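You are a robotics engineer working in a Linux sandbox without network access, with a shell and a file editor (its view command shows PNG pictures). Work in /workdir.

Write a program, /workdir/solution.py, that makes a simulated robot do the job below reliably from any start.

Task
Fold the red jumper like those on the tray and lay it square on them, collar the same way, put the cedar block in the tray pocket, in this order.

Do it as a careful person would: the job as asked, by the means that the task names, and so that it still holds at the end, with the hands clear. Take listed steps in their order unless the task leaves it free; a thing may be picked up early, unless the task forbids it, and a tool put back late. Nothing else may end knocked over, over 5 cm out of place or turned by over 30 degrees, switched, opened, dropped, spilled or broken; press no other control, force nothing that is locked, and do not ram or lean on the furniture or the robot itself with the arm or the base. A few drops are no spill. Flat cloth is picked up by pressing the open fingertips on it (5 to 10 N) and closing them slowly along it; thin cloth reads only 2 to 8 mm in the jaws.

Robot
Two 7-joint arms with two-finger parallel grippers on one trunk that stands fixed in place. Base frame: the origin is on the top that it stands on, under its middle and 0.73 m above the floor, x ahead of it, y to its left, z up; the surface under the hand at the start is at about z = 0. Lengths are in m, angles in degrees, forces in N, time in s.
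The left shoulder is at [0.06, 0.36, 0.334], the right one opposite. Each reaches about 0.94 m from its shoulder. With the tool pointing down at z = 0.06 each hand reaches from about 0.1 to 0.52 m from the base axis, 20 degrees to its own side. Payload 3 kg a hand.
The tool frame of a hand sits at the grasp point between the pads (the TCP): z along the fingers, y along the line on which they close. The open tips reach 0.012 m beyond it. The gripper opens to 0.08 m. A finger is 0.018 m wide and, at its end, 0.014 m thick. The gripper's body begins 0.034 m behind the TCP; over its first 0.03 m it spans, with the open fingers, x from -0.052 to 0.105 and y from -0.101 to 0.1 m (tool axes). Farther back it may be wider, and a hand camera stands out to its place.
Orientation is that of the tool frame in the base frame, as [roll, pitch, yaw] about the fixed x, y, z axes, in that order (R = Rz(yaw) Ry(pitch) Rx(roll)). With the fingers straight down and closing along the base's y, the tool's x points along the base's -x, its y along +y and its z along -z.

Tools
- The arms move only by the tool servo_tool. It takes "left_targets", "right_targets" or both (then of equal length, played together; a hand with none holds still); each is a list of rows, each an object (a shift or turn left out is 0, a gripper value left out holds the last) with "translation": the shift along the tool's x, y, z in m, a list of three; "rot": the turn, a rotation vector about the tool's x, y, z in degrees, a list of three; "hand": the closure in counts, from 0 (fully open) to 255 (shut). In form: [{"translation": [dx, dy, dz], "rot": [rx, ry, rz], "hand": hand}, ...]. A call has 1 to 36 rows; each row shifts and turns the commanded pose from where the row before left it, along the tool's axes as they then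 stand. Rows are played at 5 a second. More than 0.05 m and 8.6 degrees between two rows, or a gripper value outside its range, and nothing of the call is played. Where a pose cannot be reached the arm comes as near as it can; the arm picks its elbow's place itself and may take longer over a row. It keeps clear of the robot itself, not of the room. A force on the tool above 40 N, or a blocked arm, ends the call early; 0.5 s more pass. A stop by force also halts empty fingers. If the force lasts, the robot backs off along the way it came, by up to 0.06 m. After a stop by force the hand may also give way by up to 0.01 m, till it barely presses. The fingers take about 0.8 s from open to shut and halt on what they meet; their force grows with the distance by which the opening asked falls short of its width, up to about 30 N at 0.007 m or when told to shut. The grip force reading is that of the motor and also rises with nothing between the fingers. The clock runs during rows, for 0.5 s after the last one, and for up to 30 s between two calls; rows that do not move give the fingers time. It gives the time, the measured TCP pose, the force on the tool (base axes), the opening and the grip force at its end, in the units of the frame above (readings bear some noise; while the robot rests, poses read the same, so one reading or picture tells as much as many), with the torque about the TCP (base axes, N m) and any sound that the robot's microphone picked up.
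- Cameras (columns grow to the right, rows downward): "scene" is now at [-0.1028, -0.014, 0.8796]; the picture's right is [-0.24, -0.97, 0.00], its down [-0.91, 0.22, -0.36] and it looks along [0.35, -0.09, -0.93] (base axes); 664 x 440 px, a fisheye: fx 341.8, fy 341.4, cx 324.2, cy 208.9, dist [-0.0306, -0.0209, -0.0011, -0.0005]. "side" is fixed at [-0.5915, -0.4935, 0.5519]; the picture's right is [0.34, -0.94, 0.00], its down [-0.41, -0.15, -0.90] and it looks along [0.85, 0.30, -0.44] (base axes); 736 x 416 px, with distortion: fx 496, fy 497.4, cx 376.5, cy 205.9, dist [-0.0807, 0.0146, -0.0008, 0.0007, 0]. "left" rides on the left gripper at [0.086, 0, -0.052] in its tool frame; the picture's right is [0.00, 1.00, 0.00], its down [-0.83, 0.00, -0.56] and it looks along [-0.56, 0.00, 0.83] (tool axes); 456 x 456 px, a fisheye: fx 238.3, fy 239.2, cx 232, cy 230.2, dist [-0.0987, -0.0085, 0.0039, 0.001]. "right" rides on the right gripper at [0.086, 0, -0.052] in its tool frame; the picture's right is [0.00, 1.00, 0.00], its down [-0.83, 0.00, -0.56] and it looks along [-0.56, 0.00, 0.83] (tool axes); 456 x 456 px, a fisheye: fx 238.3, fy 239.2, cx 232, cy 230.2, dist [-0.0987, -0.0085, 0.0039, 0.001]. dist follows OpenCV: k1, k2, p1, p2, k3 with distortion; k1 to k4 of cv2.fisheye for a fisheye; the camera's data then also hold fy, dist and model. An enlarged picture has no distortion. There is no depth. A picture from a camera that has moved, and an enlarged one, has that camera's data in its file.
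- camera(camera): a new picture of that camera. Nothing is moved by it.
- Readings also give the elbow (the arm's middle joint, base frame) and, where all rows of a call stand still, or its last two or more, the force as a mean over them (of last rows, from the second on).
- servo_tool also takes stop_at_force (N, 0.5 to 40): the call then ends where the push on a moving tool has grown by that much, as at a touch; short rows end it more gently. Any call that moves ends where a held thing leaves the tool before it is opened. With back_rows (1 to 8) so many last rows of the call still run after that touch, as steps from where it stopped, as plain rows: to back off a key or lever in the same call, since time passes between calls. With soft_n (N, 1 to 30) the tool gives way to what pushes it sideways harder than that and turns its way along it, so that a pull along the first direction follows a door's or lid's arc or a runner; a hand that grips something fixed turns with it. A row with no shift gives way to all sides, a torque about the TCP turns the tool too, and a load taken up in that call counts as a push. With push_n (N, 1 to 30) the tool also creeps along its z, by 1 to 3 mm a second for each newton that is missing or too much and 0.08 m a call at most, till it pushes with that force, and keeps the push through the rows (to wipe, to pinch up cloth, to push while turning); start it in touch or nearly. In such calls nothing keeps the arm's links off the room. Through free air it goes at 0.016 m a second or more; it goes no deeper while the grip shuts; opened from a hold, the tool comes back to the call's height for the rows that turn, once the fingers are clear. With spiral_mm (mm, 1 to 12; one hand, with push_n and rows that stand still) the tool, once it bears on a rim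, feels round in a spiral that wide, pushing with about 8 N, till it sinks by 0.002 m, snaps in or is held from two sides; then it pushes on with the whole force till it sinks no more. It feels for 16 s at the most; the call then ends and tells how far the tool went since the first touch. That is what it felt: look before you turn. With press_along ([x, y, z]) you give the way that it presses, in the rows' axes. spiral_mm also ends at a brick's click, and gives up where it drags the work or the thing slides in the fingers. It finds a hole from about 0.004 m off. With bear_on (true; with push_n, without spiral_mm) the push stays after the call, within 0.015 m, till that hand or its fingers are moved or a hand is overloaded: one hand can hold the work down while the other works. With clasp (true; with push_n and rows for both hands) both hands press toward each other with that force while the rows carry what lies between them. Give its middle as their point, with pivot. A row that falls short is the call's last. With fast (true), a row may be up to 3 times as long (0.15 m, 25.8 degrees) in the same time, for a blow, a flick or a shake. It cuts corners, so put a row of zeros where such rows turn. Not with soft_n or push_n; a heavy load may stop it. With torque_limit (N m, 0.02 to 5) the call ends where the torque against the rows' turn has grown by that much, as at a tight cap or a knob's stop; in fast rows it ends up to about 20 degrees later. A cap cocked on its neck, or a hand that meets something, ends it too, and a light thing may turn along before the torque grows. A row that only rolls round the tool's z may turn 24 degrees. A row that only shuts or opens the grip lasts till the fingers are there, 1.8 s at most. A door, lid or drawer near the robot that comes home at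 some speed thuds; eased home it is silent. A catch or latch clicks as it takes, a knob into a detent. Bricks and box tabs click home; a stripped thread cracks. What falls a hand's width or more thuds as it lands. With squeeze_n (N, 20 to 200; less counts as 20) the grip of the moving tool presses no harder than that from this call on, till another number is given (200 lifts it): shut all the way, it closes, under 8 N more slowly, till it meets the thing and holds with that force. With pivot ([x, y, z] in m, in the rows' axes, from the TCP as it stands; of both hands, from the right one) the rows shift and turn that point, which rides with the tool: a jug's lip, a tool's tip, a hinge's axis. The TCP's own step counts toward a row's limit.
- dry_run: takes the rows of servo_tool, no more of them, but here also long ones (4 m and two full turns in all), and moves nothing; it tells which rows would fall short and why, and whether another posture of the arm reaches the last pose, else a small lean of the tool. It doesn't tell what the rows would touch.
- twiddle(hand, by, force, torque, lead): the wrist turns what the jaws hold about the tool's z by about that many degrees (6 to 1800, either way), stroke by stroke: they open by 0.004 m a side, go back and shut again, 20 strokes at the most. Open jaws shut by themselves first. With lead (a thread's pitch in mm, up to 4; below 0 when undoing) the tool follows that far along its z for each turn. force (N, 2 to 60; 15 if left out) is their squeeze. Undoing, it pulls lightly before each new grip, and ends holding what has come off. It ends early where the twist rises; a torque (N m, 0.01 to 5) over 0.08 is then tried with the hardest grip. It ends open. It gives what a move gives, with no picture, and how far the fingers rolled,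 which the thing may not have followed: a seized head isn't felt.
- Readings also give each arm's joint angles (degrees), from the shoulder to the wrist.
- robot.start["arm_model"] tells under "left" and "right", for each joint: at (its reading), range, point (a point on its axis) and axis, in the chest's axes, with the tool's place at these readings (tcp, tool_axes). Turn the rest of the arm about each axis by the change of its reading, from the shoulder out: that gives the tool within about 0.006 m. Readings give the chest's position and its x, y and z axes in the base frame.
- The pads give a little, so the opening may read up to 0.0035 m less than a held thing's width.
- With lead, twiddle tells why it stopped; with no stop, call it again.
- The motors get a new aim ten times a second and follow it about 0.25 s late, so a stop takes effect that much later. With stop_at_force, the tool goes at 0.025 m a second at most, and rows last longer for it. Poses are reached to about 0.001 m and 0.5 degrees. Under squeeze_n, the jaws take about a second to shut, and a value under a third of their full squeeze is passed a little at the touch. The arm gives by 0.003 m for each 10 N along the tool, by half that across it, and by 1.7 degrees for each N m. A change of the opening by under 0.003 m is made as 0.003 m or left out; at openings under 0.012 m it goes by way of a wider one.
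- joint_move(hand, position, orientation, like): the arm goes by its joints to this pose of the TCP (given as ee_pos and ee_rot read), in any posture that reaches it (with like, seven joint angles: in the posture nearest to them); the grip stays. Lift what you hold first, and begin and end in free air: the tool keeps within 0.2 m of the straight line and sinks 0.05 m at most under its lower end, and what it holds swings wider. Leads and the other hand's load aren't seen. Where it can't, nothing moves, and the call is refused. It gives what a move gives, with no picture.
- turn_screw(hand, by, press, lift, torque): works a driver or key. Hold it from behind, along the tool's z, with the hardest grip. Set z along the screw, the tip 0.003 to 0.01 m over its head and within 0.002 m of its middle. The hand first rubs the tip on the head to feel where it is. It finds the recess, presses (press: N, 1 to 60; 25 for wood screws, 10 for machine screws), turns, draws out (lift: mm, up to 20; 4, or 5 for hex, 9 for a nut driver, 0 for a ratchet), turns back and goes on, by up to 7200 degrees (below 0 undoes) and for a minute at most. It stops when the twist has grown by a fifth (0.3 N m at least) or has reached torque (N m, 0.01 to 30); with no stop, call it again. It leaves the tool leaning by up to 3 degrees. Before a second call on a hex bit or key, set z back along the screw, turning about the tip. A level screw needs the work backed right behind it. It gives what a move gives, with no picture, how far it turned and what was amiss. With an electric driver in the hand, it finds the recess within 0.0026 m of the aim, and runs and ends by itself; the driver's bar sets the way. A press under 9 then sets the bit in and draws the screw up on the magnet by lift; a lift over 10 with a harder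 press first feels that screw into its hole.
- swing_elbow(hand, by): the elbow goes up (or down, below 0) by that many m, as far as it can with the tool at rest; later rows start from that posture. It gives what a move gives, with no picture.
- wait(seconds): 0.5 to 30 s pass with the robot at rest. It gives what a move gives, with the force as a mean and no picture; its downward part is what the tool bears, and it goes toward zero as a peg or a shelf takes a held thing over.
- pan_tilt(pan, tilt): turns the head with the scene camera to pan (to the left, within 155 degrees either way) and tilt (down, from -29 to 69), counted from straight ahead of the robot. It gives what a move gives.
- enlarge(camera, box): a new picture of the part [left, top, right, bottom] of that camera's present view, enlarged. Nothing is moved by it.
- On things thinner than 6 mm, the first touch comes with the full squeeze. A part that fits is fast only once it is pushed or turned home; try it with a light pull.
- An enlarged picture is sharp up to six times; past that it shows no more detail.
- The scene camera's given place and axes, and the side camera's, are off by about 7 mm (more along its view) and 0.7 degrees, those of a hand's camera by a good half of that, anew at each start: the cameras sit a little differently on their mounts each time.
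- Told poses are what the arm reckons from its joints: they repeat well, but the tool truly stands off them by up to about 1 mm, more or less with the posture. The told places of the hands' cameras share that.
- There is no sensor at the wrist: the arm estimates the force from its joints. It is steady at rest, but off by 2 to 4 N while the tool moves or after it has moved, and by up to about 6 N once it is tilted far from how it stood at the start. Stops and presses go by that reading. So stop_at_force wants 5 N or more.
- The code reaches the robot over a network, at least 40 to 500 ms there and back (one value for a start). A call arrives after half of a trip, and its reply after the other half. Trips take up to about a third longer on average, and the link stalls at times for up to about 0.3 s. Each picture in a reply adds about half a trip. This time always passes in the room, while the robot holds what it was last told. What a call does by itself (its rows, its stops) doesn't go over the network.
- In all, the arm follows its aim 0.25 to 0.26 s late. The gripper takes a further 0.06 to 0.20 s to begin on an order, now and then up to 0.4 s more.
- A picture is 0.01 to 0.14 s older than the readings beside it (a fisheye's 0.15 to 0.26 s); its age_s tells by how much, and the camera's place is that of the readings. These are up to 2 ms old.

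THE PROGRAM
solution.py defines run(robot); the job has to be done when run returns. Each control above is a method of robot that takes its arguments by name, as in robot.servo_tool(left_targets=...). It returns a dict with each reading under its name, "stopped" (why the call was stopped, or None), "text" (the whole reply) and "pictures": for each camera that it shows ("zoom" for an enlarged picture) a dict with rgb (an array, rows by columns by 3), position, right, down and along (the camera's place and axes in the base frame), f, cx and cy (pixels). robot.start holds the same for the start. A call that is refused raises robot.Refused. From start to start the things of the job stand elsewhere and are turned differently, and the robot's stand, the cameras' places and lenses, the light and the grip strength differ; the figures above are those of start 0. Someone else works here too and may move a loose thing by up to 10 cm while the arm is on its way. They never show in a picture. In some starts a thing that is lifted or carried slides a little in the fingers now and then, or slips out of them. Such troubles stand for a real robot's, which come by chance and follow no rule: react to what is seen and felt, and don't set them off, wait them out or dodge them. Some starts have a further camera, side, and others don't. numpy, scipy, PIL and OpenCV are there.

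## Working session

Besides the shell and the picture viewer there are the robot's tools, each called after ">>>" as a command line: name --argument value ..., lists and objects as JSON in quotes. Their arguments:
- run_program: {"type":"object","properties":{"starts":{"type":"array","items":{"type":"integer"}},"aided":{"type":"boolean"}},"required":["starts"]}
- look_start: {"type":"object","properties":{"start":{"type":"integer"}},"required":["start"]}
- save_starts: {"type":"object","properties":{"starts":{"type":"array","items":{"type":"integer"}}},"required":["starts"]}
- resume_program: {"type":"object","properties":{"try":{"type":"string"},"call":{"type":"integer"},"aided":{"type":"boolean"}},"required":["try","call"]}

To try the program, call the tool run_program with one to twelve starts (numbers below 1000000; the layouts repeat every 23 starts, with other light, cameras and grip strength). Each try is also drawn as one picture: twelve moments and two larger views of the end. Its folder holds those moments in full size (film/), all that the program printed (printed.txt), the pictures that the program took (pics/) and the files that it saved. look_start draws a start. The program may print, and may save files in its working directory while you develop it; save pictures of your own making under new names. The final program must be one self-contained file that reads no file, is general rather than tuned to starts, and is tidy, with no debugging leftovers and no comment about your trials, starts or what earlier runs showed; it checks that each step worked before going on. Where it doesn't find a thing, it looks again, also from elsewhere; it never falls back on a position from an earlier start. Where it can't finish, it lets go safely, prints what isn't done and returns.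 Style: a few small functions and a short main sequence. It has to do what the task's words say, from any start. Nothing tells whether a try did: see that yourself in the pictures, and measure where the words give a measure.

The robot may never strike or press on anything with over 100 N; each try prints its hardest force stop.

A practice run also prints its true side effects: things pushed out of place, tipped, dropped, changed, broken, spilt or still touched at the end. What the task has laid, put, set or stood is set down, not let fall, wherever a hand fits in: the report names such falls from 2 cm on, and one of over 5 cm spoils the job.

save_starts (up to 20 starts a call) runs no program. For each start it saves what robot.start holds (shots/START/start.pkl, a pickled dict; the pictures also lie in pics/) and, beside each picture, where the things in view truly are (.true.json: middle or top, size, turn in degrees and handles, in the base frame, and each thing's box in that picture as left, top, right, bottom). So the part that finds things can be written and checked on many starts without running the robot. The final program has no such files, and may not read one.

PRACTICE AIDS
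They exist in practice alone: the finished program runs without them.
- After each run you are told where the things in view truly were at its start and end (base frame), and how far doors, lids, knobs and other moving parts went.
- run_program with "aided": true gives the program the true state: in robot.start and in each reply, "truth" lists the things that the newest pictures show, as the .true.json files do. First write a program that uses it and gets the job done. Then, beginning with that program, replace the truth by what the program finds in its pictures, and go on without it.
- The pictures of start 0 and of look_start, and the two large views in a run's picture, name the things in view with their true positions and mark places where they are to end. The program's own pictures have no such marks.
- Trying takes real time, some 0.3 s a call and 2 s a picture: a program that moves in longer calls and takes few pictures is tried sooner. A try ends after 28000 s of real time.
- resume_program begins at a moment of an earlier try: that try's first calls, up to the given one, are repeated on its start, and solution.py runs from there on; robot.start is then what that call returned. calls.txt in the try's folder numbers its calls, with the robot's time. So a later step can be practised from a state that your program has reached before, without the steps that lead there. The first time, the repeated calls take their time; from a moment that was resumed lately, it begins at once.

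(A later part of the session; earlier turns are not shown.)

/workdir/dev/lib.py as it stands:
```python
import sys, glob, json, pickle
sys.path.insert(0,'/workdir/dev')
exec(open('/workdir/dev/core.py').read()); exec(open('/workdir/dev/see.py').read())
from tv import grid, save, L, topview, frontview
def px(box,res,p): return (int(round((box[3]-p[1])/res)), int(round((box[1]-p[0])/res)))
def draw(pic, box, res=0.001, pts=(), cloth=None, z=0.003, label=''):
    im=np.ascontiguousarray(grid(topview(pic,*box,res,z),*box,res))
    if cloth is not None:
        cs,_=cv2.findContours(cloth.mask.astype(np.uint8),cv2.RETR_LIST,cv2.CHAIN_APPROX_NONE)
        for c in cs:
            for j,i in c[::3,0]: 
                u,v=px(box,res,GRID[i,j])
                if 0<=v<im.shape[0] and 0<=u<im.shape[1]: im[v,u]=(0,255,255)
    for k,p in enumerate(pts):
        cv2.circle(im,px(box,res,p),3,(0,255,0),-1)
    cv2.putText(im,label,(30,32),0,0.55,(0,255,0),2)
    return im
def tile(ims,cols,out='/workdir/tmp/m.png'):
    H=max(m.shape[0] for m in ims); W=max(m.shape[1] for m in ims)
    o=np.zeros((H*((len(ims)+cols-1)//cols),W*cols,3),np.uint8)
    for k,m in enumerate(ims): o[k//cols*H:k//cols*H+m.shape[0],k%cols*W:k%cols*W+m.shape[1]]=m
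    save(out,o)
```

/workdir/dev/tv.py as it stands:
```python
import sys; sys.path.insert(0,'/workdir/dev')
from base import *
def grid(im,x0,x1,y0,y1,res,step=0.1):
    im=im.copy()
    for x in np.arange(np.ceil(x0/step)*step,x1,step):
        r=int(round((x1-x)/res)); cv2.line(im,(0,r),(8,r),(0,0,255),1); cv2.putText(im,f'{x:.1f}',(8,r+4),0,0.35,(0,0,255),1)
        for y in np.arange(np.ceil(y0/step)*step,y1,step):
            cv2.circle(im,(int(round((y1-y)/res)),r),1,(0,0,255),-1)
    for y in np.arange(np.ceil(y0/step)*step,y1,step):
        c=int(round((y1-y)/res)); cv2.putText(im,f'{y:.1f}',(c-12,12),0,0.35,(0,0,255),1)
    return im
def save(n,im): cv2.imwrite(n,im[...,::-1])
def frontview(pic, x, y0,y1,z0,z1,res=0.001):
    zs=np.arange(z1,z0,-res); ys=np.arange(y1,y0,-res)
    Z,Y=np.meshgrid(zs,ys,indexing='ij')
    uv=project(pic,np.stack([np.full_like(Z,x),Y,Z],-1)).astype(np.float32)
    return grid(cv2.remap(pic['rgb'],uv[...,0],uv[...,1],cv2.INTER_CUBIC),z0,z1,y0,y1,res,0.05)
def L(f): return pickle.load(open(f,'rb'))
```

View /workdir/tmp/m.png

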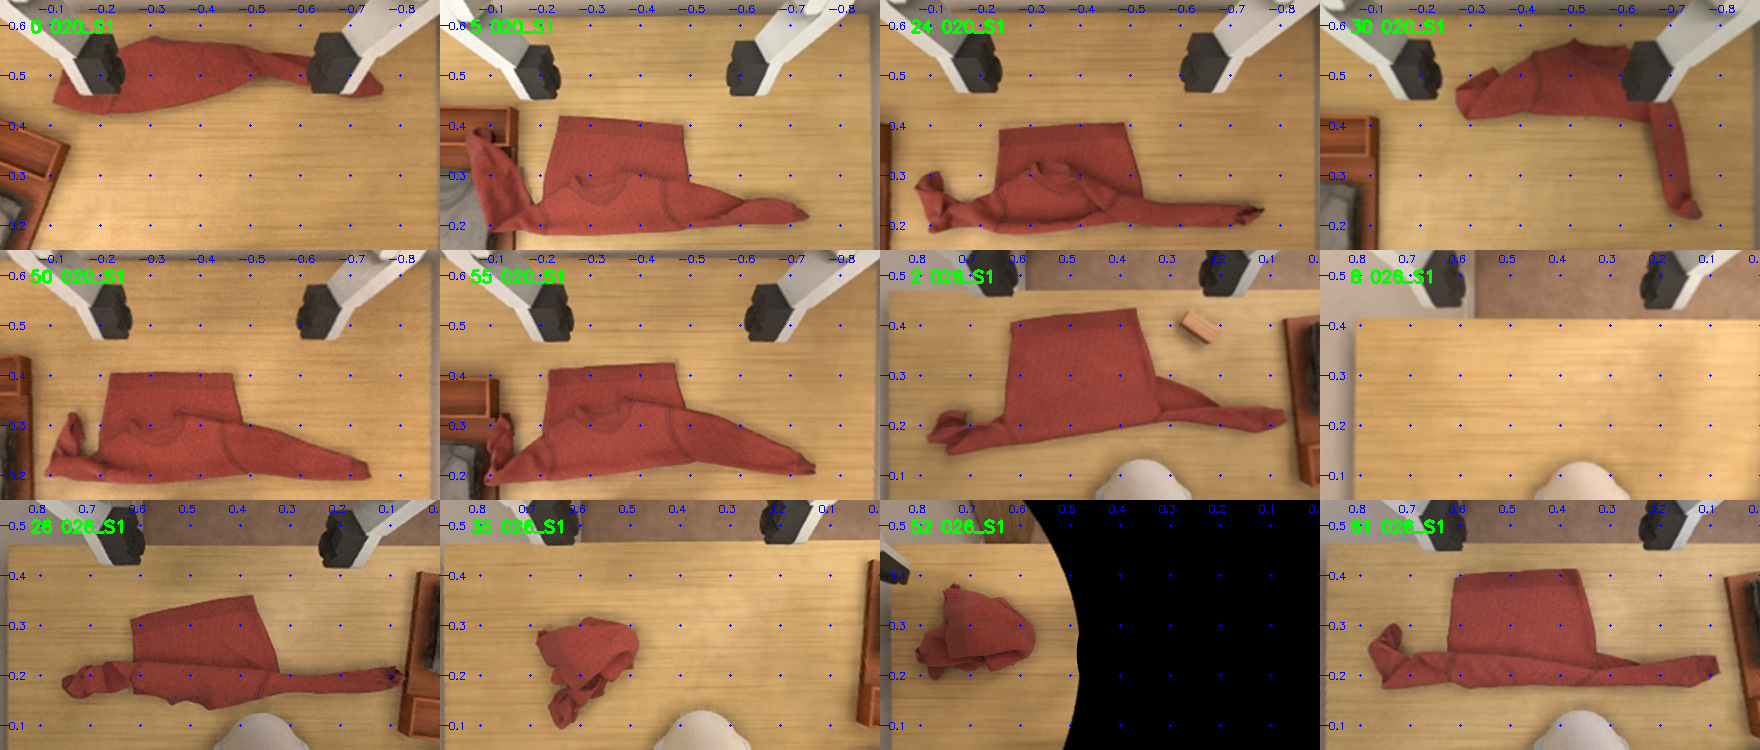

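```bash
cd /workdir; ls tmp | head -80; ls shots | head -50; cat shots/0/pics/*scene*.true.json | head -80; nproc; free -g; cat dev/base.py; cat dev/kin.py | head -60
```

```text
a.py
j.png
m.png
m_scene0.png
m_scene1.png
m_side0.png
m_side1.png
t.png
0
1
10
11
12
13
14
15
16
17
18
19
2
20
21
22
23
24
25
26
27
28
29
3
30
31
32
33
34
35
36
37
38
39
4
5
6
7
8
9
{"time_s": 0.0, "things": [{"name": "red jumper", "centre": [0.144, -0.689, 0.023], "corners": [[0.039, -0.736, 0.008], [0.164, -0.81, 0.016], [0.204, -0.628, 0.009], [0.145, -0.583, 0.017]], "top_z": 0.07, "own_corners": [[0.121, -0.622, 0.003], [0.22, -0.787, 0.003], [0.138, -0.76, 0.035], [0.118, -0.665, 0.001]], "lies_open": 0.19, "neck": [0.207, -0.698, 0.004]}, {"name": "cedar block", "centre": [0.006, -0.122, 0.011], "size": [0.07, 0.032, 0.022], "yaw": 39.0, "tilt": 0, "foot_top_z": [0.0, 0.022], "box": [342, 276, 372, 302]}, {"name": "tray pocket", "top": [0.372, -0.019, 0.006], "size": [0.218, 0.065], "yaw": -111.0}, {"name": "knitwear tray", "centre": [0.259, 0.025, 0.015], "size": [0.23, 0.32, 0.03], "yaw": -111.0, "tilt": 0, "foot_top_z": [0.0, 0.03], "box": [229, 154, 329, 272]}]}2
               total        used        free      shared  buff/cache   available
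Mem:               3           0           3           0           0           3
Swap:              0           0           0
import time, pickle, os
import numpy as np
import cv2
from scipy.spatial.transform import Rotation as Rot

DOWN = np.diag([-1.0, 1.0, -1.0])

def tool(yaw=0.0, lean=0.0, lean_dir=0.0):
    """fingers down, turned by yaw about base z, tips then swung by lean toward lean_dir"""
    d = np.radians(lean_dir)
    ax = np.array([np.sin(d), -np.cos(d), 0.0])
    return Rot.from_rotvec(ax * np.radians(lean)).as_matrix() @ Rot.from_euler('z', yaw, degrees=True).as_matrix() @ DOWN

def project(pic, P):
    P = np.asarray(P, float) - pic['position']
    x, y, z = P @ pic['right'], P @ pic['down'], P @ pic['along']
    k = pic.get('dist')
    if pic.get('model') == 'fisheye':
        r = np.hypot(x, y) + 1e-12
        t = np.arctan2(r, z)
        s = t * (1 + k[0]*t**2 + k[1]*t**4 + k[2]*t**6 + k[3]*t**8) / r
        u, v = x*s, y*s
        u = np.where(t > 1.3, 1e3, u)
    else:
        u, v = x/z, y/z
        if k is not None and len(k) >= 4:
            r2 = u*u + v*v
            s = 1 + k[0]*r2 + k[1]*r2*r2
            u, v = u*s + 2*k[2]*u*v + k[3]*(r2+2*u*u), v*s + k[2]*(r2+2*v*v) + 2*k[3]*u*v
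        u = np.where(z < 0.01, 1e3, u)
    return np.stack([pic['cx'] + pic['f']*u, pic['cy'] + pic.get('fy', pic['f'])*v], -1)

def topview(pic, x0, x1, y0, y1, res=0.001, z=0.0):
    xs = np.arange(x1, x0, -res); ys = np.arange(y1, y0, -res)
    X, Y = np.meshgrid(xs, ys, indexing='ij')
    uv = project(pic, np.stack([X, Y, np.full_like(X, z)], -1)).astype(np.float32)
    return cv2.remap(pic['rgb'], uv[..., 0], uv[..., 1], cv2.INTER_CUBIC)

class Bot:
    def __init__(s, robot):
        s.robot = robot; s.last = robot.start; s.n = 0; s.t0 = time.time()
    def call(s, name, **kw):
        t = time.time()
        r = getattr(s.robot, name)(**kw)
        if 'left_ee_pos' in r: s.last = r
        s.n += 1
        print(f"[{s.n}] {name} real {time.time()-t:.1f}s sim {r.get('time')} stopped={r.get('stopped')} pics={list(r.get('pictures') or [])}", flush=True)
        return r
    def pose(s, h):
        return np.array(s.last[h+'_ee_pos']), Rot.from_euler('xyz', s.last[h+'_ee_rot'], degrees=True).as_matrix()
    def show(s, h):
        r = s.last
        print('   ', h, r[h+'_ee_pos'], r[h+'_ee_rot'], 'F', r[h+'_force'], 'w', r[h+'_gripper_width'], 'g', r[h+'_grasp_force'], 'q', r[h+'_joint angles'], flush=True)
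    def truth(s, name='red jumper'):
        t = s.last.get('truth')
        if t is None: return None
        if isinstance(t, dict): t = t['things']
        for x in t:
            if x['name'] == name: return x
    def snap(s, cam, tag):
        r = s.call('camera', camera=cam)
        p = r['pictures'][cam]
        pickle.dump(p, open(f'{tag}.pkl', 'wb'))
        return p
    def go(s, step=0.045, turn=8.0, tail=0, grip=None, **kw):
        """left=[(p,R),...], right=[...]: equal numbers of way points"""
        ways = {h: kw.pop(h) for h in ('left', 'right') if h in kw}
        ways = {h: [s.pose(h)] + (list(w) if isinstance(w, list) else [w]) for h, w in ways.items()}
        rows = {h: [] for h in ways}
        for h, w in ways.items():
            for i in range(1, len(w)):
                w[i] = (np.array(w[i][0], float), w[i-1][1] if w[i][1] is None else w[i][1])
        for i in range(1, len(next(iter(ways.values())))):
            n = 1
            for w in ways.values():
                n = max(n, np.linalg.norm(w[i][0]-w[i-1][0])/step, np.degrees(Rot.from_matrix(w[i-1][1].T @ w[i][1]).magnitude())/turn)
            n = int(np.ceil(n))
            for h, w in ways.items():
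                rv = Rot.from_matrix(w[i-1][1].T @ w[i][1]).as_rotvec()/n
                R = w[i-1][1]
                for _ in range(n):
                    rows[h].append({'translation': (R.T @ (w[i][0]-w[i-1][0])/n).tolist(), 'rot': np.degrees(rv).tolist()})
                    R = R @ Rot.from_rotvec(rv).as_matrix()
        for h in rows:
            rows[h] += [{'translation': [0, 0, 0]} for _ in range(tail)]
            if grip is not None: rows[h][0]['hand'] = grip
        N = len(next(iter(rows.values())))
        for a in range(0, N, 36):
            r = s.call('servo_tool', **{h+'_targets': v[a:a+36] for h, v in rows.items()}, **kw)
            if r['stopped']: break
        for h in rows: s.show(h)
        return r
    def zoom(s, cam, box, tag):
        r = s.call('enlarge', camera=cam, box=[int(v) for v in box])
        p = r['pictures']['zoom']
        pickle.dump(p, open(f'{tag}.pkl', 'wb'))
        return p
    def look_pose(s, c, yaw, height, lean=34):
        """tool pose whose camera stands over c and looks at it"""
        R = tool(yaw, lean, yaw + 180)
        along = R @ np.array([-0.564, 0, 0.826])
        cam = np.array([c[0], c[1], 0]) - along * height / -along[2]
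        return cam - R @ np.array([0.086, 0, -0.052]), R
    def tr(s):
        t = s.truth()
        if t: print('    T', {k: t[k] for k in t if k not in ('name', 'box')}, flush=True)
    def grip(s, h, vals, **kw):
        r = s.call('servo_tool', **{h+'_targets': [{'hand': int(v)} for v in vals]}, **kw)
        s.show(h); return r
import numpy as np
from scipy.spatial.transform import Rotation as Rot
import pickle
M = pickle.load(open('/workdir/shots/0/start.pkl','rb'))['arm_model']
CH = np.array([0,0,0.334])
def rod(a, t):
    K = np.array([[0,-a[2],a[1]],[a[2],0,-a[0]],[-a[1],a[0],0]])
    return np.eye(3)+np.sin(t)*K+(1-np.cos(t))*K@K
def fk(h, q):
    m = M[h]; R = np.eye(3); t = np.zeros(3); pts=[]; axes=[]
    for i in range(7):
        a = np.array(m['axis'][i]); a=a/np.linalg.norm(a); p = np.array(m['point'][i])
        pts.append(R@p+t+CH); axes.append(R@a)
        Ri = rod(a, np.radians(q[i]-m['at'][i]))
        t = t + R@(p-Ri@p); R = R@Ri
    return R@np.array(m['tcp'])+t+CH, R@np.array(m['tool_axes']).T, np.array(pts), np.array(axes)
def ik(h, p, R, q0, it=100):
    q = np.array(q0,float); lo,hi = np.array(M[h]['range']).T
    for _ in range(it):
        x,Rx,pts,axes = fk(h,q)
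        e = np.r_[p-x, 0.3*Rot.from_matrix(R@Rx.T).as_rotvec()]
        if np.linalg.norm(e)<3e-4: break
        J = np.vstack([np.cross(axes,x-pts).T, 0.3*axes.T])
        free = np.ones(7)
        for _ in range(3):
            Jf = J*free
            dq = np.degrees(Jf.T@np.linalg.solve(Jf@Jf.T+1e-4*np.eye(6), e))
            hit = ((q>=hi-1e-6)&(dq>0))|((q<=lo+1e-6)&(dq<0))
            if not hit.any(): break
            free[hit]=0
        q = np.clip(q+dq*min(1,10/np.abs(dq).max()),lo,hi)
    return q, np.linalg.norm(e)
```

```bash
cd /workdir; cat > tmp/t1.py <<'EOF'
exec(open('/workdir/dev/lib.py').read())
ims=[]
for f in sorted(glob.glob('/workdir/runs/008_*/003_tray.pkl')):
    ims.append(draw(L(f),(0.05,0.5,-0.22,0.22),0.001,z=0.05,label=f.split('/')[-2]))
tile(ims,4)
EOF
python3 tmp/t1.py
```

```text
(no output)
```

View /workdir/tmp/m.png

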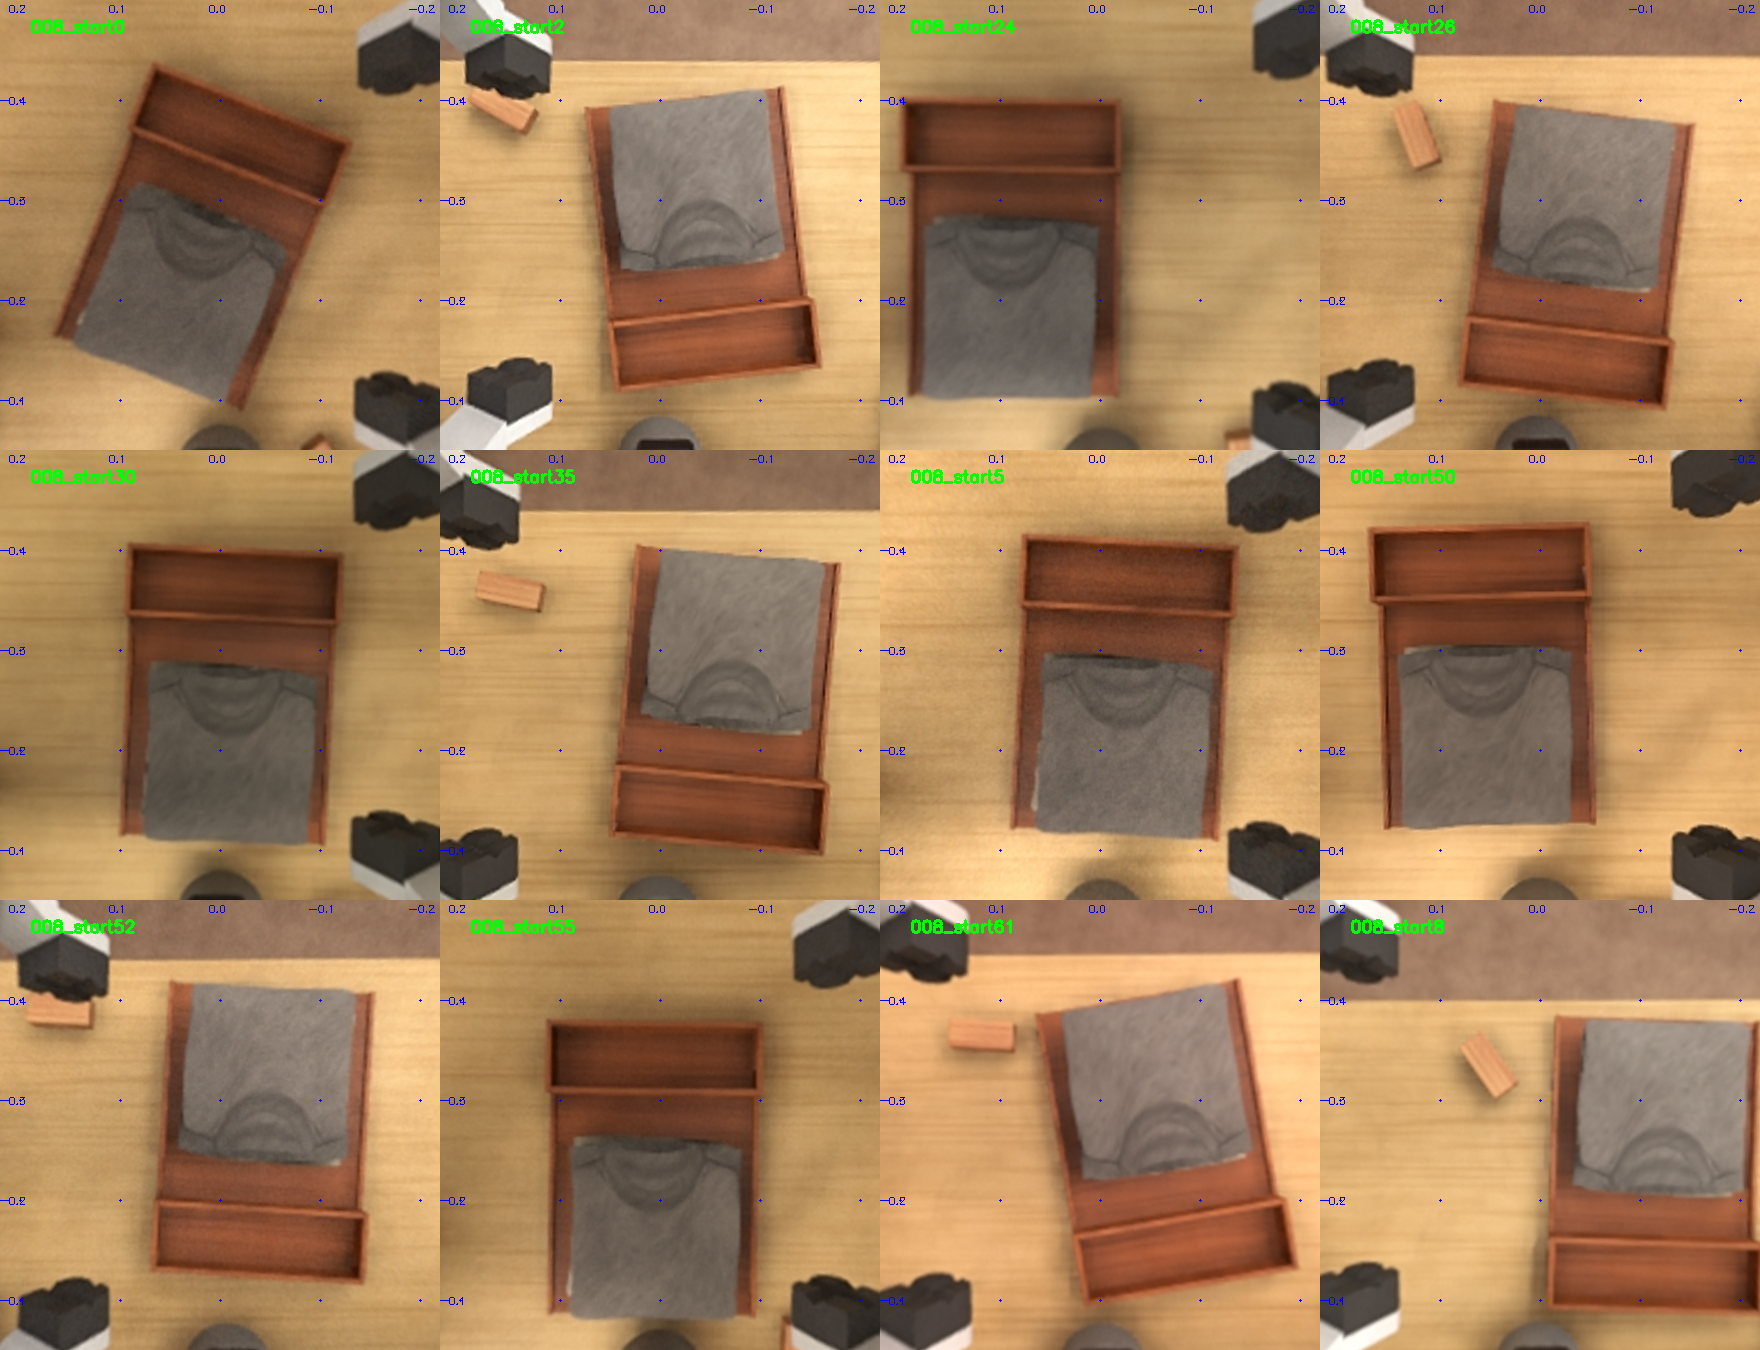

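```bash
which gcc cc g++ clang tcc rustc go as ld make; python3 -V; python3 -m pip list 2>/dev/null; lscpu | grep -E "Model name|Flags" | cut -c1-600; cat /workdir/runs/008_start50/log.txt | cut -c1-260
```

```text
Python 3.13.15
[1] servo_tool real 5 sim 3.9  
    right [0.2359, -0.6079, 0.2691] aim [ -0. -34.   0.] err 0.001 F [-1.3, 1.7, 1.1] w 0.08 q [-8, -26, -31, 150, -32, 85, -21]
    left [0.2696, -0.0596, 0.3289] aim [-90.  -0.  34.] err 0.000 F [2.3, -0.8, -0.2] w 0.08 q [49, 7, 21, 109, -14, 97, -17]
[2] camera real 2 sim None  
[3] camera real 2 sim None  
[4] servo_tool real 11 sim 7.2  
    right [0.2922, -0.6805, 0.0234] aim [-2.  0.  0.] err 0.003 F [-2.8, -0.4, -0.2] w 0.0348 q [-22, 23, -22, 151, 47, 12, -88]
[5] servo_tool real 116 sim 12.3  
    right [0.292, -0.6802, 0.0139] aim [-2.  0.  0.] err 0.010 F [-3.2, 0.7, 6.0] w 0.0026 q [-25, 25, -19, 150, 49, 11, -89]
[6] servo_tool real 174 sim 20.3  
    right [0.4948, -0.0787, 0.69] aim [-90.   0.   0.] err 0.005 F [-0.9, 0.4, 0.0] w 0.0026 q [56, 13, -32, 47, 8, 121, 118]
    left [0.3298, 0.1499, 0.2997] aim [-90.   0.   0.] err 0.000 F [-0.3, -0.5, -2.1] w 0.08 q [40, -35, -2, 157, -2, 58, -51]
    T {'own_corners': [[0.467, -0.244, 0.005], [0.495, -0.083, 0.681], [0.532, -0.089, 0.414], [0.482, -0.012, 0.136]], 'neck': [0.555, -0.028, 0.267], 'lies_open': 0.13, 'top_z': 0.695}
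[7] servo_tool real 181 sim 27.7  
    right [0.4968, -0.7394, 0.0298] aim [-90.   0.   0.] err 0.003 F [-2.6, 2.7, -2.2] w 0.0026 q [2, 47, -42, 115, 52, 39, 17]
[8] servo_tool real 25 sim 29.0  
    right [0.4971, -0.7392, 0.0299] aim [-90.   0.   0.] err 0.003 F [-2.0, 2.7, -1.6] w 0.0482 q [2, 47, -42, 115, 52, 38, 16]
[9] servo_tool real 13 sim 33.3 stopped in row 14 (right hand): the arm was blocked; the commanded pos ['the right wrist leant on something, up to 35 N', 'hardest press of base, trunk or arm so far: 35 N', 'stops so far: 1', 'stopped in row 14 (right hand): th
    right [0.4996, -0.5354, 0.3144] aim [  0. -34.  -0.] err 0.136 F [0.2, 1.3, -1.5] w 0.08 q [48, 4, -68, 117, -4, 83, 9]
    T {'own_corners': [[0.473, -0.257, 0.003], [0.48, -0.733, 0.018], [0.543, -0.472, 0.001], [0.495, -0.179, 0.011]], 'neck': [0.535, -0.331, 0.002], 'lies_open': 0.43, 'top_z': 0.036}
[10] camera real 3 sim None  
cuff right [ 0.48778409 -0.73075   ] [0.10960352 0.99397539]
cuff left [ 0.43024074 -0.11697222] [ 0.26096462 -0.96534837]
[11] servo_tool real 14 sim 37.4  ['hardest press of base, trunk or arm so far: 35 N', 'stops so far: 1']
    right [0.4874, -0.7308, 0.0239] aim [-96.   0.   0.] err 0.000 F [-1.8, 2.0, 2.9] w 0.05 q [2, 46, -41, 118, 52, 37, 21]
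    left [0.43, -0.1165, 0.0237] aim [-75.  -3.  12.] err 0.001 F [0.5, -0.1, 1.2] w 0.05 q [48, 42, 5, 104, -11, 46, -14]
[12] servo_tool real 167 sim 45.3  ['hardest press of base, trunk or arm so far: 35 N', 'stops so far: 1']
    right [0.488, -0.7314, 0.0137] aim [-96.   0.   0.] err 0.010 F [-0.9, 3.0, 5.9] w 0.0036 q [1, 47, -40, 117, 53, 36, 20]
    left [0.4302, -0.1144, 0.0138] aim [-75.  -3.  12.] err 0.011 F [-2.0, 1.8, 6.4] w 0.0062 q [48, 43, 5, 104, -11, 45, -14]
[13] servo_tool real 68 sim 48.6  ['hardest press of base, trunk or arm so far: 35 N', 'stops so far: 1']
    left [0.5297, -0.0961, 0.3566] aim [-90.   0. -30.] err 0.004 F [0.2, -1.7, -3.5] w 0.004 q [16, 10, 25, 110, 26, 44, -66]
    right [0.5312, -0.7443, 0.3563] aim [-90.   0.  18.] err 0.004 F [-2.8, 1.6, -2.0] w 0.0034 q [0, 27, -54, 89, 31, 91, 32]
    T {'own_corners': [[0.537, -0.146, 0.225], [0.53, -0.745, 0.351], [0.547, -0.476, 0.245], [0.545, -0.161, 0.328]], 'neck': [0.551, -0.309, 0.24], 'lies_open': 0.2, 'top_z': 0.377}
[14] pan_tilt real 23 sim 49.9  ['hardest press of base, trunk or arm so far: 35 N', 'stops so far: 1']
[15] camera real 5 sim None  
[16] camera real 7 sim None  
[17] servo_tool real 86 sim 55.0  ['hardest press of base, trunk or arm so far: 35 N', 'stops so far: 1']
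    left [0.2307, -0.1051, 0.0838] aim [-90.   0.   0.] err 0.001 F [1.6, -0.5, -1.3] w 0.004 q [65, 18, 4, 138, -4, 24, -17]
    right [0.2295, -0.7343, 0.035] aim [-90.   0.   0.] err 0.001 F [0.3, 0.6, 1.3] w 0.0034 q [-13, 28, -42, 147, 58, 22, -18]
    T {'own_corners': [[0.302, -0.137, 0.002], [0.228, -0.736, 0.03], [0.305, -0.474, 0.005], [0.252, -0.167, 0.04]], 'neck': [0.309, -0.309, 0.006], 'lies_open': 0.54, 'top_z': 0.096}
[18] servo_tool real 28 sim 56.5  ['hardest press of base, trunk or arm so far: 35 N', 'stops so far: 1']
    left [0.2308, -0.1052, 0.0839] aim [-90.   0.   0.] err 0.001 F [1.6, -0.2, -1.0] w 0.049 q [65, 18, 4, 138, -4, 24, -17]
    right [0.2297, -0.7343, 0.0351] aim [-90.   0.   0.] err 0.001 F [0.3, 0.4, 1.4] w 0.0488 q [-13, 28, -42, 147, 58, 22, -17]
[19] servo_tool real 24 sim 60.9  ['hardest press of base, trunk or arm so far: 35 N', 'stops so far: 1']
    right [0.3675, -0.4193, 0.3586] aim [  0. -34.  -0.] err 0.002 F [-2.9, 1.0, 0.4] w 0.08 q [106, 40, -124, 133, 14, 102, -35]
    left [0.3303, 0.0202, 0.2996] aim [-90.   0.   0.] err 0.001 F [-0.2, -0.8, -1.3] w 0.08 q [54, -17, -2, 142, -1, 55, -38]
    T {'own_corners': [[0.302, -0.137, 0.002], [0.196, -0.731, 0.005], [0.305, -0.474, 0.006], [0.231, -0.168, 0.001]], 'neck': [0.309, -0.309, 0.006], 'lies_open': 0.62, 'top_z': 0.035}
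[20] camera real 2 sim None  
hem [ 0.4015 -0.225 ] [ 0.40266667 -0.457     ] 0.23200293341057387 depth -0.21790457239743713
cap [ 0.21600947 -0.17393359] -0.16523138782328156
[21] servo_tool real 4 sim 64.1  ['right hand out of reach, approached as far as the arm can: row 9 (row 9: joint 2, 4 at its end (1 is at the shoulder); short by 0.045 m and 4.0 degrees)', 'hardest press of base, trunk or arm so far
    right [0.2523, -0.2274, 0.1425] aim [0. 0. 0.] err 0.135 F [-2.5, -0.7, 0.2] w 0.0398 q [154, 99, -94, 174, 84, 106, -20]
[22] servo_tool real 3 sim 66.0  ['right hand out of reach, approached as far as the arm can: row 5 (row 5: joint 2, 4 at its end (1 is at the shoulder); short by 0.0 m and 0.0 degrees)', 'hardest press of base, trunk or arm so far: 
    right [0.2512, -0.2268, 0.1383] aim [0. 0. 0.] err 0.131 F [-1.6, 3.1, -0.3] w 0.0238 q [155, 98, -94, 174, 85, 106, -20]
[23] servo_tool real 3 sim 66.9  ['right hand out of reach, approached as far as the arm can: row 1 (row 1: joint 2, 4 at its end (1 is at the shoulder); short by 0.011 m and 1.0 degrees)', 'hardest press of base, trunk or arm so far
    right [0.2513, -0.2268, 0.1383] aim [-45.   0.  25.] err 0.091 F [-1.6, 3.2, -0.3] w 0.0238 q [155, 98, -94, 174, 85, 106, -20]
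    left [0.3301, 0.0198, 0.2995] aim [-180.   24.    0.] err 0.280 F [-0.1, -1.4, -1.5] w 0.08 q [54, -17, -2, 142, -1, 55, -38]
    T {'own_corners': [[0.302, -0.137, 0.002], [0.196, -0.731, 0.005], [0.305, -0.474, 0.006], [0.231, -0.168, 0.001]], 'neck': [0.309, -0.309, 0.006], 'lies_open': 0.62, 'top_z': 0.035}
[24] camera real 2 sim None  
[25] camera real 2 sim None  
[26] camera real 2 sim None  
corner [ 0.396 -0.218] was [ 0.4015 -0.225 ]
[27] servo_tool real 5 sim 71.8  ['left hand out of reach, approached as far as the arm can: row 8 (row 8: joint 1 at its end (1 is at the shoulder); short by 0.006 m and 2.0 degrees)', 'hardest press of base, trunk or arm so far: 35
    left [0.3592, -0.1117, 0.1744] aim [-180.    0.    0.] err 0.194 F [0.4, 1.1, -1.2] w 0.05 q [164, -77, -90, 119, -79, 84, -35]
[28] servo_tool real 4 sim 75.1  ['hardest press of base, trunk or arm so far: 35 N', 'stops so far: 1']
    left [0.3606, -0.1113, 0.1617] aim [-180.    0.    0.] err 0.185 F [0.5, -0.3, -1.0] w 0.0 q [164, -78, -91, 119, -80, 83, -35]
[29] camera real 2 sim None  
[30] servo_tool real 4 sim 76.3  ['left hand out of reach, approached as far as the arm can: row 1 (row 1: joint 1 at its end (1 is at the shoulder); short by 0.007 m and 0.0 degrees)', 'right hand out of reach, approached as far as 
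    left [0.3606, -0.1113, 0.1617] aim [-90.   0. -20.] err 0.389 F [0.4, 0.1, -0.7] w 0.0 q [164, -77, -92, 119, -79, 82, -35]
    right [0.2545, -0.2316, 0.1395] aim [-90.   0.  25.] err 0.540 F [-2.4, 3.6, 0.0] w 0.0238 q [153, 98, -94, 174, 84, 106, -20]
    T {'own_corners': [[0.302, -0.137, 0.002], [0.196, -0.731, 0.005], [0.305, -0.474, 0.006], [0.231, -0.168, 0.001]], 'neck': [0.309, -0.309, 0.006], 'lies_open': 0.62, 'top_z': 0.035}
[31] camera real 2 sim None  
[32] camera real 2 sim None  
[33] servo_tool real 3 sim 77.8  ['left hand out of reach, approached as far as the arm can: row 1 (row 1: joint 1 at its end (1 is at the shoulder); short by 0.003 m and 0.0 degrees)', 'hardest press of base, trunk or arm so far: 35
    left [0.3633, -0.1125, 0.1633] aim [-90. -22. -20.] err 0.235 F [-0.4, 1.0, -1.4] w 0.0 q [164, -77, -92, 119, -79, 82, -34]
    right [0.2609, -0.2398, 0.1451] aim [-90. -22.  25.] err 0.326 F [-1.9, 2.5, -2.9] w 0.0238 q [150, 97, -96, 174, 83, 105, -20]
    T {'own_corners': [[0.302, -0.137, 0.002], [0.196, -0.731, 0.005], [0.305, -0.474, 0.006], [0.231, -0.168, 0.001]], 'neck': [0.309, -0.309, 0.006], 'lies_open': 0.62, 'top_z': 0.035}
[34] camera real 2 sim None  
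[35] camera real 2 sim None  
[36] servo_tool real 3 sim 79.2  ['left hand out of reach, approached as far as the arm can: row 1 (row 1: joint 1 at its end (1 is at the shoulder); short by 0.003 m and 0.0 degrees)', 'hardest press of base, trunk or arm so far: 35
    left [0.3625, -0.1133, 0.1622] aim [-90. -20. -20.] err 0.216 F [1.2, -0.4, -1.3] w 0.0 q [164, -77, -92, 119, -79, 82, -34]
    right [0.2623, -0.2456, 0.1431] aim [-90. -20.  20.] err 0.337 F [-2.6, 1.0, 1.0] w 0.0238 q [149, 99, -95, 174, 84, 107, -20]
    T {'own_corners': [[0.302, -0.137, 0.002], [0.196, -0.731, 0.005], [0.305, -0.474, 0.006], [0.231, -0.168, 0.001]], 'neck': [0.309, -0.309, 0.006], 'lies_open': 0.62, 'top_z': 0.035}
[37] camera real 2 sim None  
[38] camera real 2 sim None  
[39] servo_tool real 1 sim 80.9  ['hardest press of base, trunk or arm so far: 35 N', 'stops so far: 1']
    left [0.363, -0.1131, 0.1622] aim [-90. -20. -20.] err 0.216 F [-0.2, -0.4, -1.2] w 0.024 q [164, -77, -92, 119, -79, 81, -34]
    right [0.2623, -0.2455, 0.1431] aim [-90. -20.  20.] err 0.337 F [-2.7, 1.0, 1.0] w 0.0238 q [149, 98, -95, 174, 84, 107, -20]
[40] servo_tool real 2 sim 82.0  ['left hand out of reach, approached as far as the arm can: row 1 (row 1: joint 1 at its end (1 is at the shoulder); short by 0.005 m and 1.0 degrees)', 'hardest press of base, trunk or arm so far: 35
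    left [0.3632, -0.1145, 0.1618] aim [-90. -20. -20.] err 0.179 F [1.2, 0.3, -0.4] w 0.024 q [164, -78, -91, 119, -80, 82, -33]
    right [0.266, -0.2543, 0.142] aim [-90. -20.  20.] err 0.319 F [-2.6, 2.5, -0.1] w 0.0238 q [146, 98, -95, 174, 83, 107, -21]
[41] servo_tool real 4 sim 83.5  ["right hand out of reach, approached as far as the arm can: row 1 (row 1: the arm would meet the robot's body; short by 0.009 m and 2.0 degrees)", 'hardest press of base, trunk or arm so far: 35 N', 
    right [0.2663, -0.2557, 0.1419] aim [ -0. -34.   0.] err 0.298 F [-1.1, 2.6, 0.5] w 0.0796 q [146, 98, -95, 174, 83, 107, -21]
    left [0.3615, -0.1172, 0.162] aim [-90.   0.   0.] err 0.197 F [0.9, 0.8, -1.2] w 0.08 q [164, -80, -90, 119, -81, 83, -32]
    T {'own_corners': [[0.302, -0.137, 0.002], [0.196, -0.731, 0.005], [0.305, -0.474, 0.006], [0.231, -0.168, 0.001]], 'neck': [0.309, -0.309, 0.006], 'lies_open': 0.62, 'top_z': 0.035}
[42] camera real 1 sim None  
[43] camera real 2 sim None  
[44] camera real 2 sim None  which: no gcc in (/usr/local/sbin:/usr/local/bin:/usr/sbin:/usr/bin:/sbin:/bin)
which: no cc in (/usr/local/sbin:/usr/local/bin:/usr/sbin:/usr/bin:/sbin:/bin)
which: no g++ in (/usr/local/sbin:/usr/local/bin:/usr/sbin:/usr/bin:/sbin:/bin)
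which: no clang in (/usr/local/sbin:/usr/local/bin:/usr/sbin:/usr/bin:/sbin:/bin)
which: no tcc in (/usr/local/sbin:/usr/local/bin:/usr/sbin:/usr/bin:/sbin:/bin)
which: no rustc in (/usr/local/sbin:/usr/local/bin:/usr/sbin:/usr/bin:/sbin:/bin)
which: no go in (/usr/local/sbin:/usr/local/bin:/usr/sbin:/usr/bin:/sbin:/bin)
which: no as in (/usr/local/sbin:/usr/local/bin:/usr/sbin:/usr/bin:/sbin:/bin)
which: no ld in (/usr/local/sbin:/usr/local/bin:/usr/sbin:/usr/bin:/sbin:/bin)
which: no make in (/usr/local/sbin:/usr/local/bin:/usr/sbin:/usr/bin:/sbin:/bin)
bash: lscpu: command not found
```

```bash
cd /workdir; for d in runs/008_*; do echo $d; grep -E "^    (left|right) \[[^]]*, 0\.0[01][0-9]*\]" $d/log.txt | cut -c1-130; done | head -90
```

```text
runs/008_start0
    right [0.2095, -0.7859, 0.0146] aim [-16.   0.   0.] err 0.009 F [-0.3, -1.1, 5.9] w 0.0025 q [-63, 26, -6, 144, 12, 11, -64]
    right [0.4868, -0.7376, 0.012] aim [-100.    0.    0.] err 0.012 F [-1.6, -0.4, 1.2] w 0.009 q [-3, 46, -36, 117, 49, 34, 27]
    left [0.457, -0.1163, 0.0141] aim [-77.  -3.  12.] err 0.010 F [-0.1, 0.8, -1.4] w 0.0075 q [48, 45, 4, 99, -11, 47, -18]
    right [0.5373, -0.2499, 0.0178] aim [-1.  0.  0.] err 0.006 F [-1.1, -2.7, 6.5] w 0.0075 q [34, 30, -16, 136, 28, 17, -6]
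    left [0.5111, -0.1833, 0.0188] aim [-181.    0.    0.] err 0.006 F [-0.5, -2.2, 6.4] w 0.0073 q [43, 53, 9, 86, -11, 41, -125]
runs/008_start2
    right [0.3893, -0.3298, 0.0169] aim [0. 0. 0.] err 0.001 F [1.6, 0.2, -0.6] w 0.0 q [10, 18, 2, 164, 23, -1, -12]
    right [0.3894, -0.3297, 0.0171] aim [0. 0. 0.] err 0.001 F [1.7, 0.1, -0.5] w 0.0798 q [10, 18, 2, 164, 23, -1, -12]
    left [0.1922, 0.7735, 0.014] aim [-11.   0.   0.] err 0.010 F [2.4, 0.2, 5.6] w 0.0041 q [-58, 25, -10, 146, 25, 10, -102]
    left [0.3662, 0.712, 0.0145] aim [111.   0.   0.] err 0.010 F [-2.8, -0.1, 6.0] w 0.0067 q [-55, 27, 4, 141, -9, 13, 69]
    right [0.3946, 0.1192, 0.0137] aim [100.   2. -12.] err 0.010 F [-0.6, 1.1, 4.9] w 0.0035 q [66, 40, -9, 110, -3, 38, -40]
runs/008_start24
    right [0.2628, -0.7488, 0.0147] aim [4. 0. 0.] err 0.009 F [0.2, -0.3, 5.2] w 0.0034 q [-46, 26, -12, 145, 25, 11, -85]
    right [0.5023, -0.7604, 0.0138] aim [-78.   0.   0.] err 0.010 F [0.0, 0.2, 7.3] w 0.0043 q [-18, 43, -23, 113, 32, 31, 15]
    left [0.424, -0.1543, 0.0133] aim [-56.  -7.  10.] err 0.011 F [-0.6, -0.2, 4.8] w 0.0034 q [49, 47, 6, 95, -7, 50, 3]
runs/008_start26
    right [0.3723, 0.1341, 0.0152] aim [21.  0.  0.] err 0.002 F [-0.5, -1.6, 0.3] w 0.0799 q [47, 38, 9, 117, -14, 26, 46]
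    right [0.372, 0.1342, 0.0152] aim [21.  0.  0.] err 0.001 F [-0.2, -1.4, -0.5] w 0.0316 q [47, 38, 10, 117, -14, 26, 46]
    right [0.3892, -0.3297, 0.0177] aim [0. 0. 0.] err 0.001 F [-0.8, -1.6, 0.8] w 0.0316 q [8, 18, 2, 164, 20, -2, -10]
    right [0.3889, -0.329, 0.0177] aim [0. 0. 0.] err 0.002 F [-0.5, -1.6, 1.1] w 0.0799 q [8, 18, 2, 164, 20, -2, -10]
    left [0.2087, 0.7585, 0.0135] aim [-12.   0.   0.] err 0.011 F [0.1, -0.3, 6.0] w 0.0024 q [-59, 24, -7, 148, 19, 8, -96]
    left [0.3788, 0.7305, 0.0136] aim [86.  0.  0.] err 0.010 F [-0.7, -2.0, 6.6] w 0.0085 q [-57, 29, 6, 136, -10, 15, 44]
    right [0.372, 0.1587, 0.0162] aim [ 83.  -1. -12.] err 0.008 F [-0.7, -3.1, 6.9] w 0.0051 q [67, 43, -7, 104, 0, 44, -22]
runs/008_start30
    right [0.1978, -0.7644, 0.0149] aim [-14.   0.   0.] err 0.009 F [-0.9, 0.7, 5.7] w 0.0035 q [-55, 25, -11, 147, 26, 10, -76]
    right [0.4887, -0.7309, 0.0169] aim [-99.   0.   0.] err 0.007 F [-1.3, -0.4, 5.9] w 0.0035 q [-5, 43, -34, 118, 45, 32, 28]
    right [0.4758, -0.3088, 0.017] aim [10.  0.  0.] err 0.007 F [-0.5, -1.1, 5.8] w 0.0081 q [27, 24, -13, 148, 33, 9, -28]
runs/008_start35
    right [0.371, 0.1638, 0.0155] aim [79.  0.  0.] err 0.001 F [-0.6, 0.2, 3.2] w 0.0799 q [15, 55, 46, 107, -58, 45, 15]
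    right [0.3712, 0.1637, 0.0158] aim [79.  0.  0.] err 0.001 F [-0.5, 0.2, 3.2] w 0.0314 q [15, 55, 46, 107, -58, 45, 15]
    right [0.391, -0.3297, 0.0164] aim [0. 0. 0.] err 0.001 F [-0.9, -1.1, 5.2] w 0.0314 q [-60, 30, 46, 155, -83, 22, 65]
    right [0.391, -0.3298, 0.0164] aim [0. 0. 0.] err 0.001 F [-1.0, -0.7, 3.4] w 0.0799 q [-60, 30, 46, 155, -83, 21, 65]
    left [0.1212, 0.6144, 0.0125] aim [22.  0.  0.] err 0.012 F [-0.4, 0.8, -1.2] w 0.0129 q [-148, -69, 115, 166, 110, 64, -112]
runs/008_start5
    right [0.2036, -0.7358, 0.0142] aim [-7.  0.  0.] err 0.010 F [0.7, 1.1, 5.5] w 0.0058 q [-56, 23, -7, 152, 24, 6, -80]
    right [0.4934, -0.7397, 0.0134] aim [-99.   0.   0.] err 0.011 F [-0.7, -0.9, 6.6] w 0.0047 q [100, -46, -143, 116, -49, 35, 9
runs/008_start50
    right [0.292, -0.6802, 0.0139] aim [-2.  0.  0.] err 0.010 F [-3.2, 0.7, 6.0] w 0.0026 q [-25, 25, -19, 150, 49, 11, -89]
    right [0.488, -0.7314, 0.0137] aim [-96.   0.   0.] err 0.010 F [-0.9, 3.0, 5.9] w 0.0036 q [1, 47, -40, 117, 53, 36, 20]
    left [0.4302, -0.1144, 0.0138] aim [-75.  -3.  12.] err 0.011 F [-2.0, 1.8, 6.4] w 0.0062 q [48, 43, 5, 104, -11, 45, -14]
runs/008_start52
    right [0.4048, 0.1844, 0.0163] aim [87.  0.  0.] err 0.001 F [-0.9, -1.2, 1.3] w 0.08 q [45, 46, 13, 102, -17, 34, -18]
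    right [0.4045, 0.1843, 0.0162] aim [87.  0.  0.] err 0.001 F [-1.0, -1.5, 1.6] w 0.0316 q [45, 46, 13, 102, -17, 34, -18]
    right [0.3902, -0.3289, 0.0164] aim [0. 0. 0.] err 0.001 F [-3.7, 2.0, 16.3] w 0.0316 q [10, 18, 2, 163, 24, -1, -12]
    right [0.3896, -0.3291, 0.0165] aim [0. 0. 0.] err 0.001 F [2.3, -1.6, 1.8] w 0.08 q [9, 18, 2, 164, 24, -1, -12]
    left [0.2051, 0.7728, 0.0136] aim [-16.   0.   0.] err 0.010 F [-0.8, -0.4, 0.6] w 0.0217 q [-56, 26, -10, 145, 24, 10, -104]
runs/008_start55
    right [0.2372, -0.7537, 0.0145] aim [-21.   0.   0.] err 0.010 F [-1.2, 1.6, 4.6] w 0.0024 q [-50, 25, -10, 146, 24, 10, -63]
    right [0.4937, -0.7347, 0.0136] aim [-98.   0.   0.] err 0.010 F [-1.0, -0.4, 6.8] w 0.0035 q [-2, 46, -37, 116, 50, 35, 25]
    left [0.4529, -0.1163, 0.0137] aim [-84.  -1.  12.] err 0.011 F [-1.6, 1.8, 7.7] w 0.0031 q [48, 45, 4, 100, -13, 46, -23]
    right [0.2457, -0.187, 0.0159] aim [3. 0. 0.] err 0.008 F [-2.0, -2.2, 5.8] w 0.0031 q [151, 64, -65, 168, 109, 59, -19]
runs/008_start61
    right [0.3728, 0.1306, 0.0152] aim [86.  0.  0.] err 0.002 F [-2.2, 0.2, 0.9] w 0.08 q [44, 38, 12, 117, -16, 26, -18]
    right [0.3727, 0.1305, 0.0153] aim [86.  0.  0.] err 0.002 F [-2.1, 0.2, 0.9] w 0.0317 q [44, 38, 12, 117, -16, 26, -18]
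    right [0.3892, -0.33, 0.0155] aim [0. 0. 0.] err 0.002 F [-0.2, 0.9, 2.8] w 0.0317 q [9, 18, 2, 164, 22, -2, -11]
    right [0.3897, -0.3297, 0.0154] aim [0. 0. 0.] err 0.002 F [-1.2, 0.2, 2.4] w 0.08 q [9, 18, 2, 164, 22, -2, -11]
    left [0.1775, 0.7195, 0.0134] aim [-25.   0.   0.] err 0.011 F [0.0, 0.0, 6.8] w 0.0036 q [-54, 22, -9, 154, 40, 5, -128]
    left [0.3406, 0.7421, 0.0144] aim [94.  0.  0.] err 0.010 F [-1.3, -0.4, 5.8] w 0.0033 q [-53, 27, 0, 140, 0, 13, 40]
    right [0.3534, 0.1274, 0.0164] aim [ 98.   2. -12.] err 0.008 F [-1.4, -0.8, 6.2] w 0.0037 q [66, 38, -6, 113, -5, 38, -33]
runs/008_start8
    right [0.3383, 0.0537, 0.0154] aim [35.  0.  0.] err 0.002 F [-0.3, -1.0, 0.3] w 0.08 q [44, 30, 10, 134, -17, 17, 33]
    right [0.3381, 0.0536, 0.0155] aim [35.  0.  0.] err 0.002 F [-0.2, -1.0, 0.1] w 0.0317 q [44, 30, 10, 134, -17, 17, 33]
    right [0.3894, -0.3304, 0.0183] aim [0. 0. 0.] err 0.001 F [0.6, -1.1, 0.9] w 0.0317 q [9, 17, 0, 164, 14, -2, -5]
    right [0.3895, -0.3305, 0.0183] aim [0. 0. 0.] err 0.001 F [0.5, -1.1, 1.0] w 0.08 q [9, 17, 0, 164, 14, -2, -5]
    left [0.1702, 0.6586, 0.0152] aim [-6.  0.  0.] err 0.009 F [0.4, -1.0, 5.8] w 0.0032 q [-67, 18, 6, 164, 39, -3, -106]
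    left [0.3207, 0.7199, 0.0141] aim [102.   0.   0.] err 0.010 F [-0.4, 0.0, 6.1] w 0.0074 q [-62, 25, 6, 145, -14, 10, 58]
    right [0.3365, 0.1358, 0.0139] aim [ 87.  -1. -12.] err 0.010 F [0.0, -2.5, 7.5] w 0.007 q [63, 39, -1, 112, -6, 40, -19]
```

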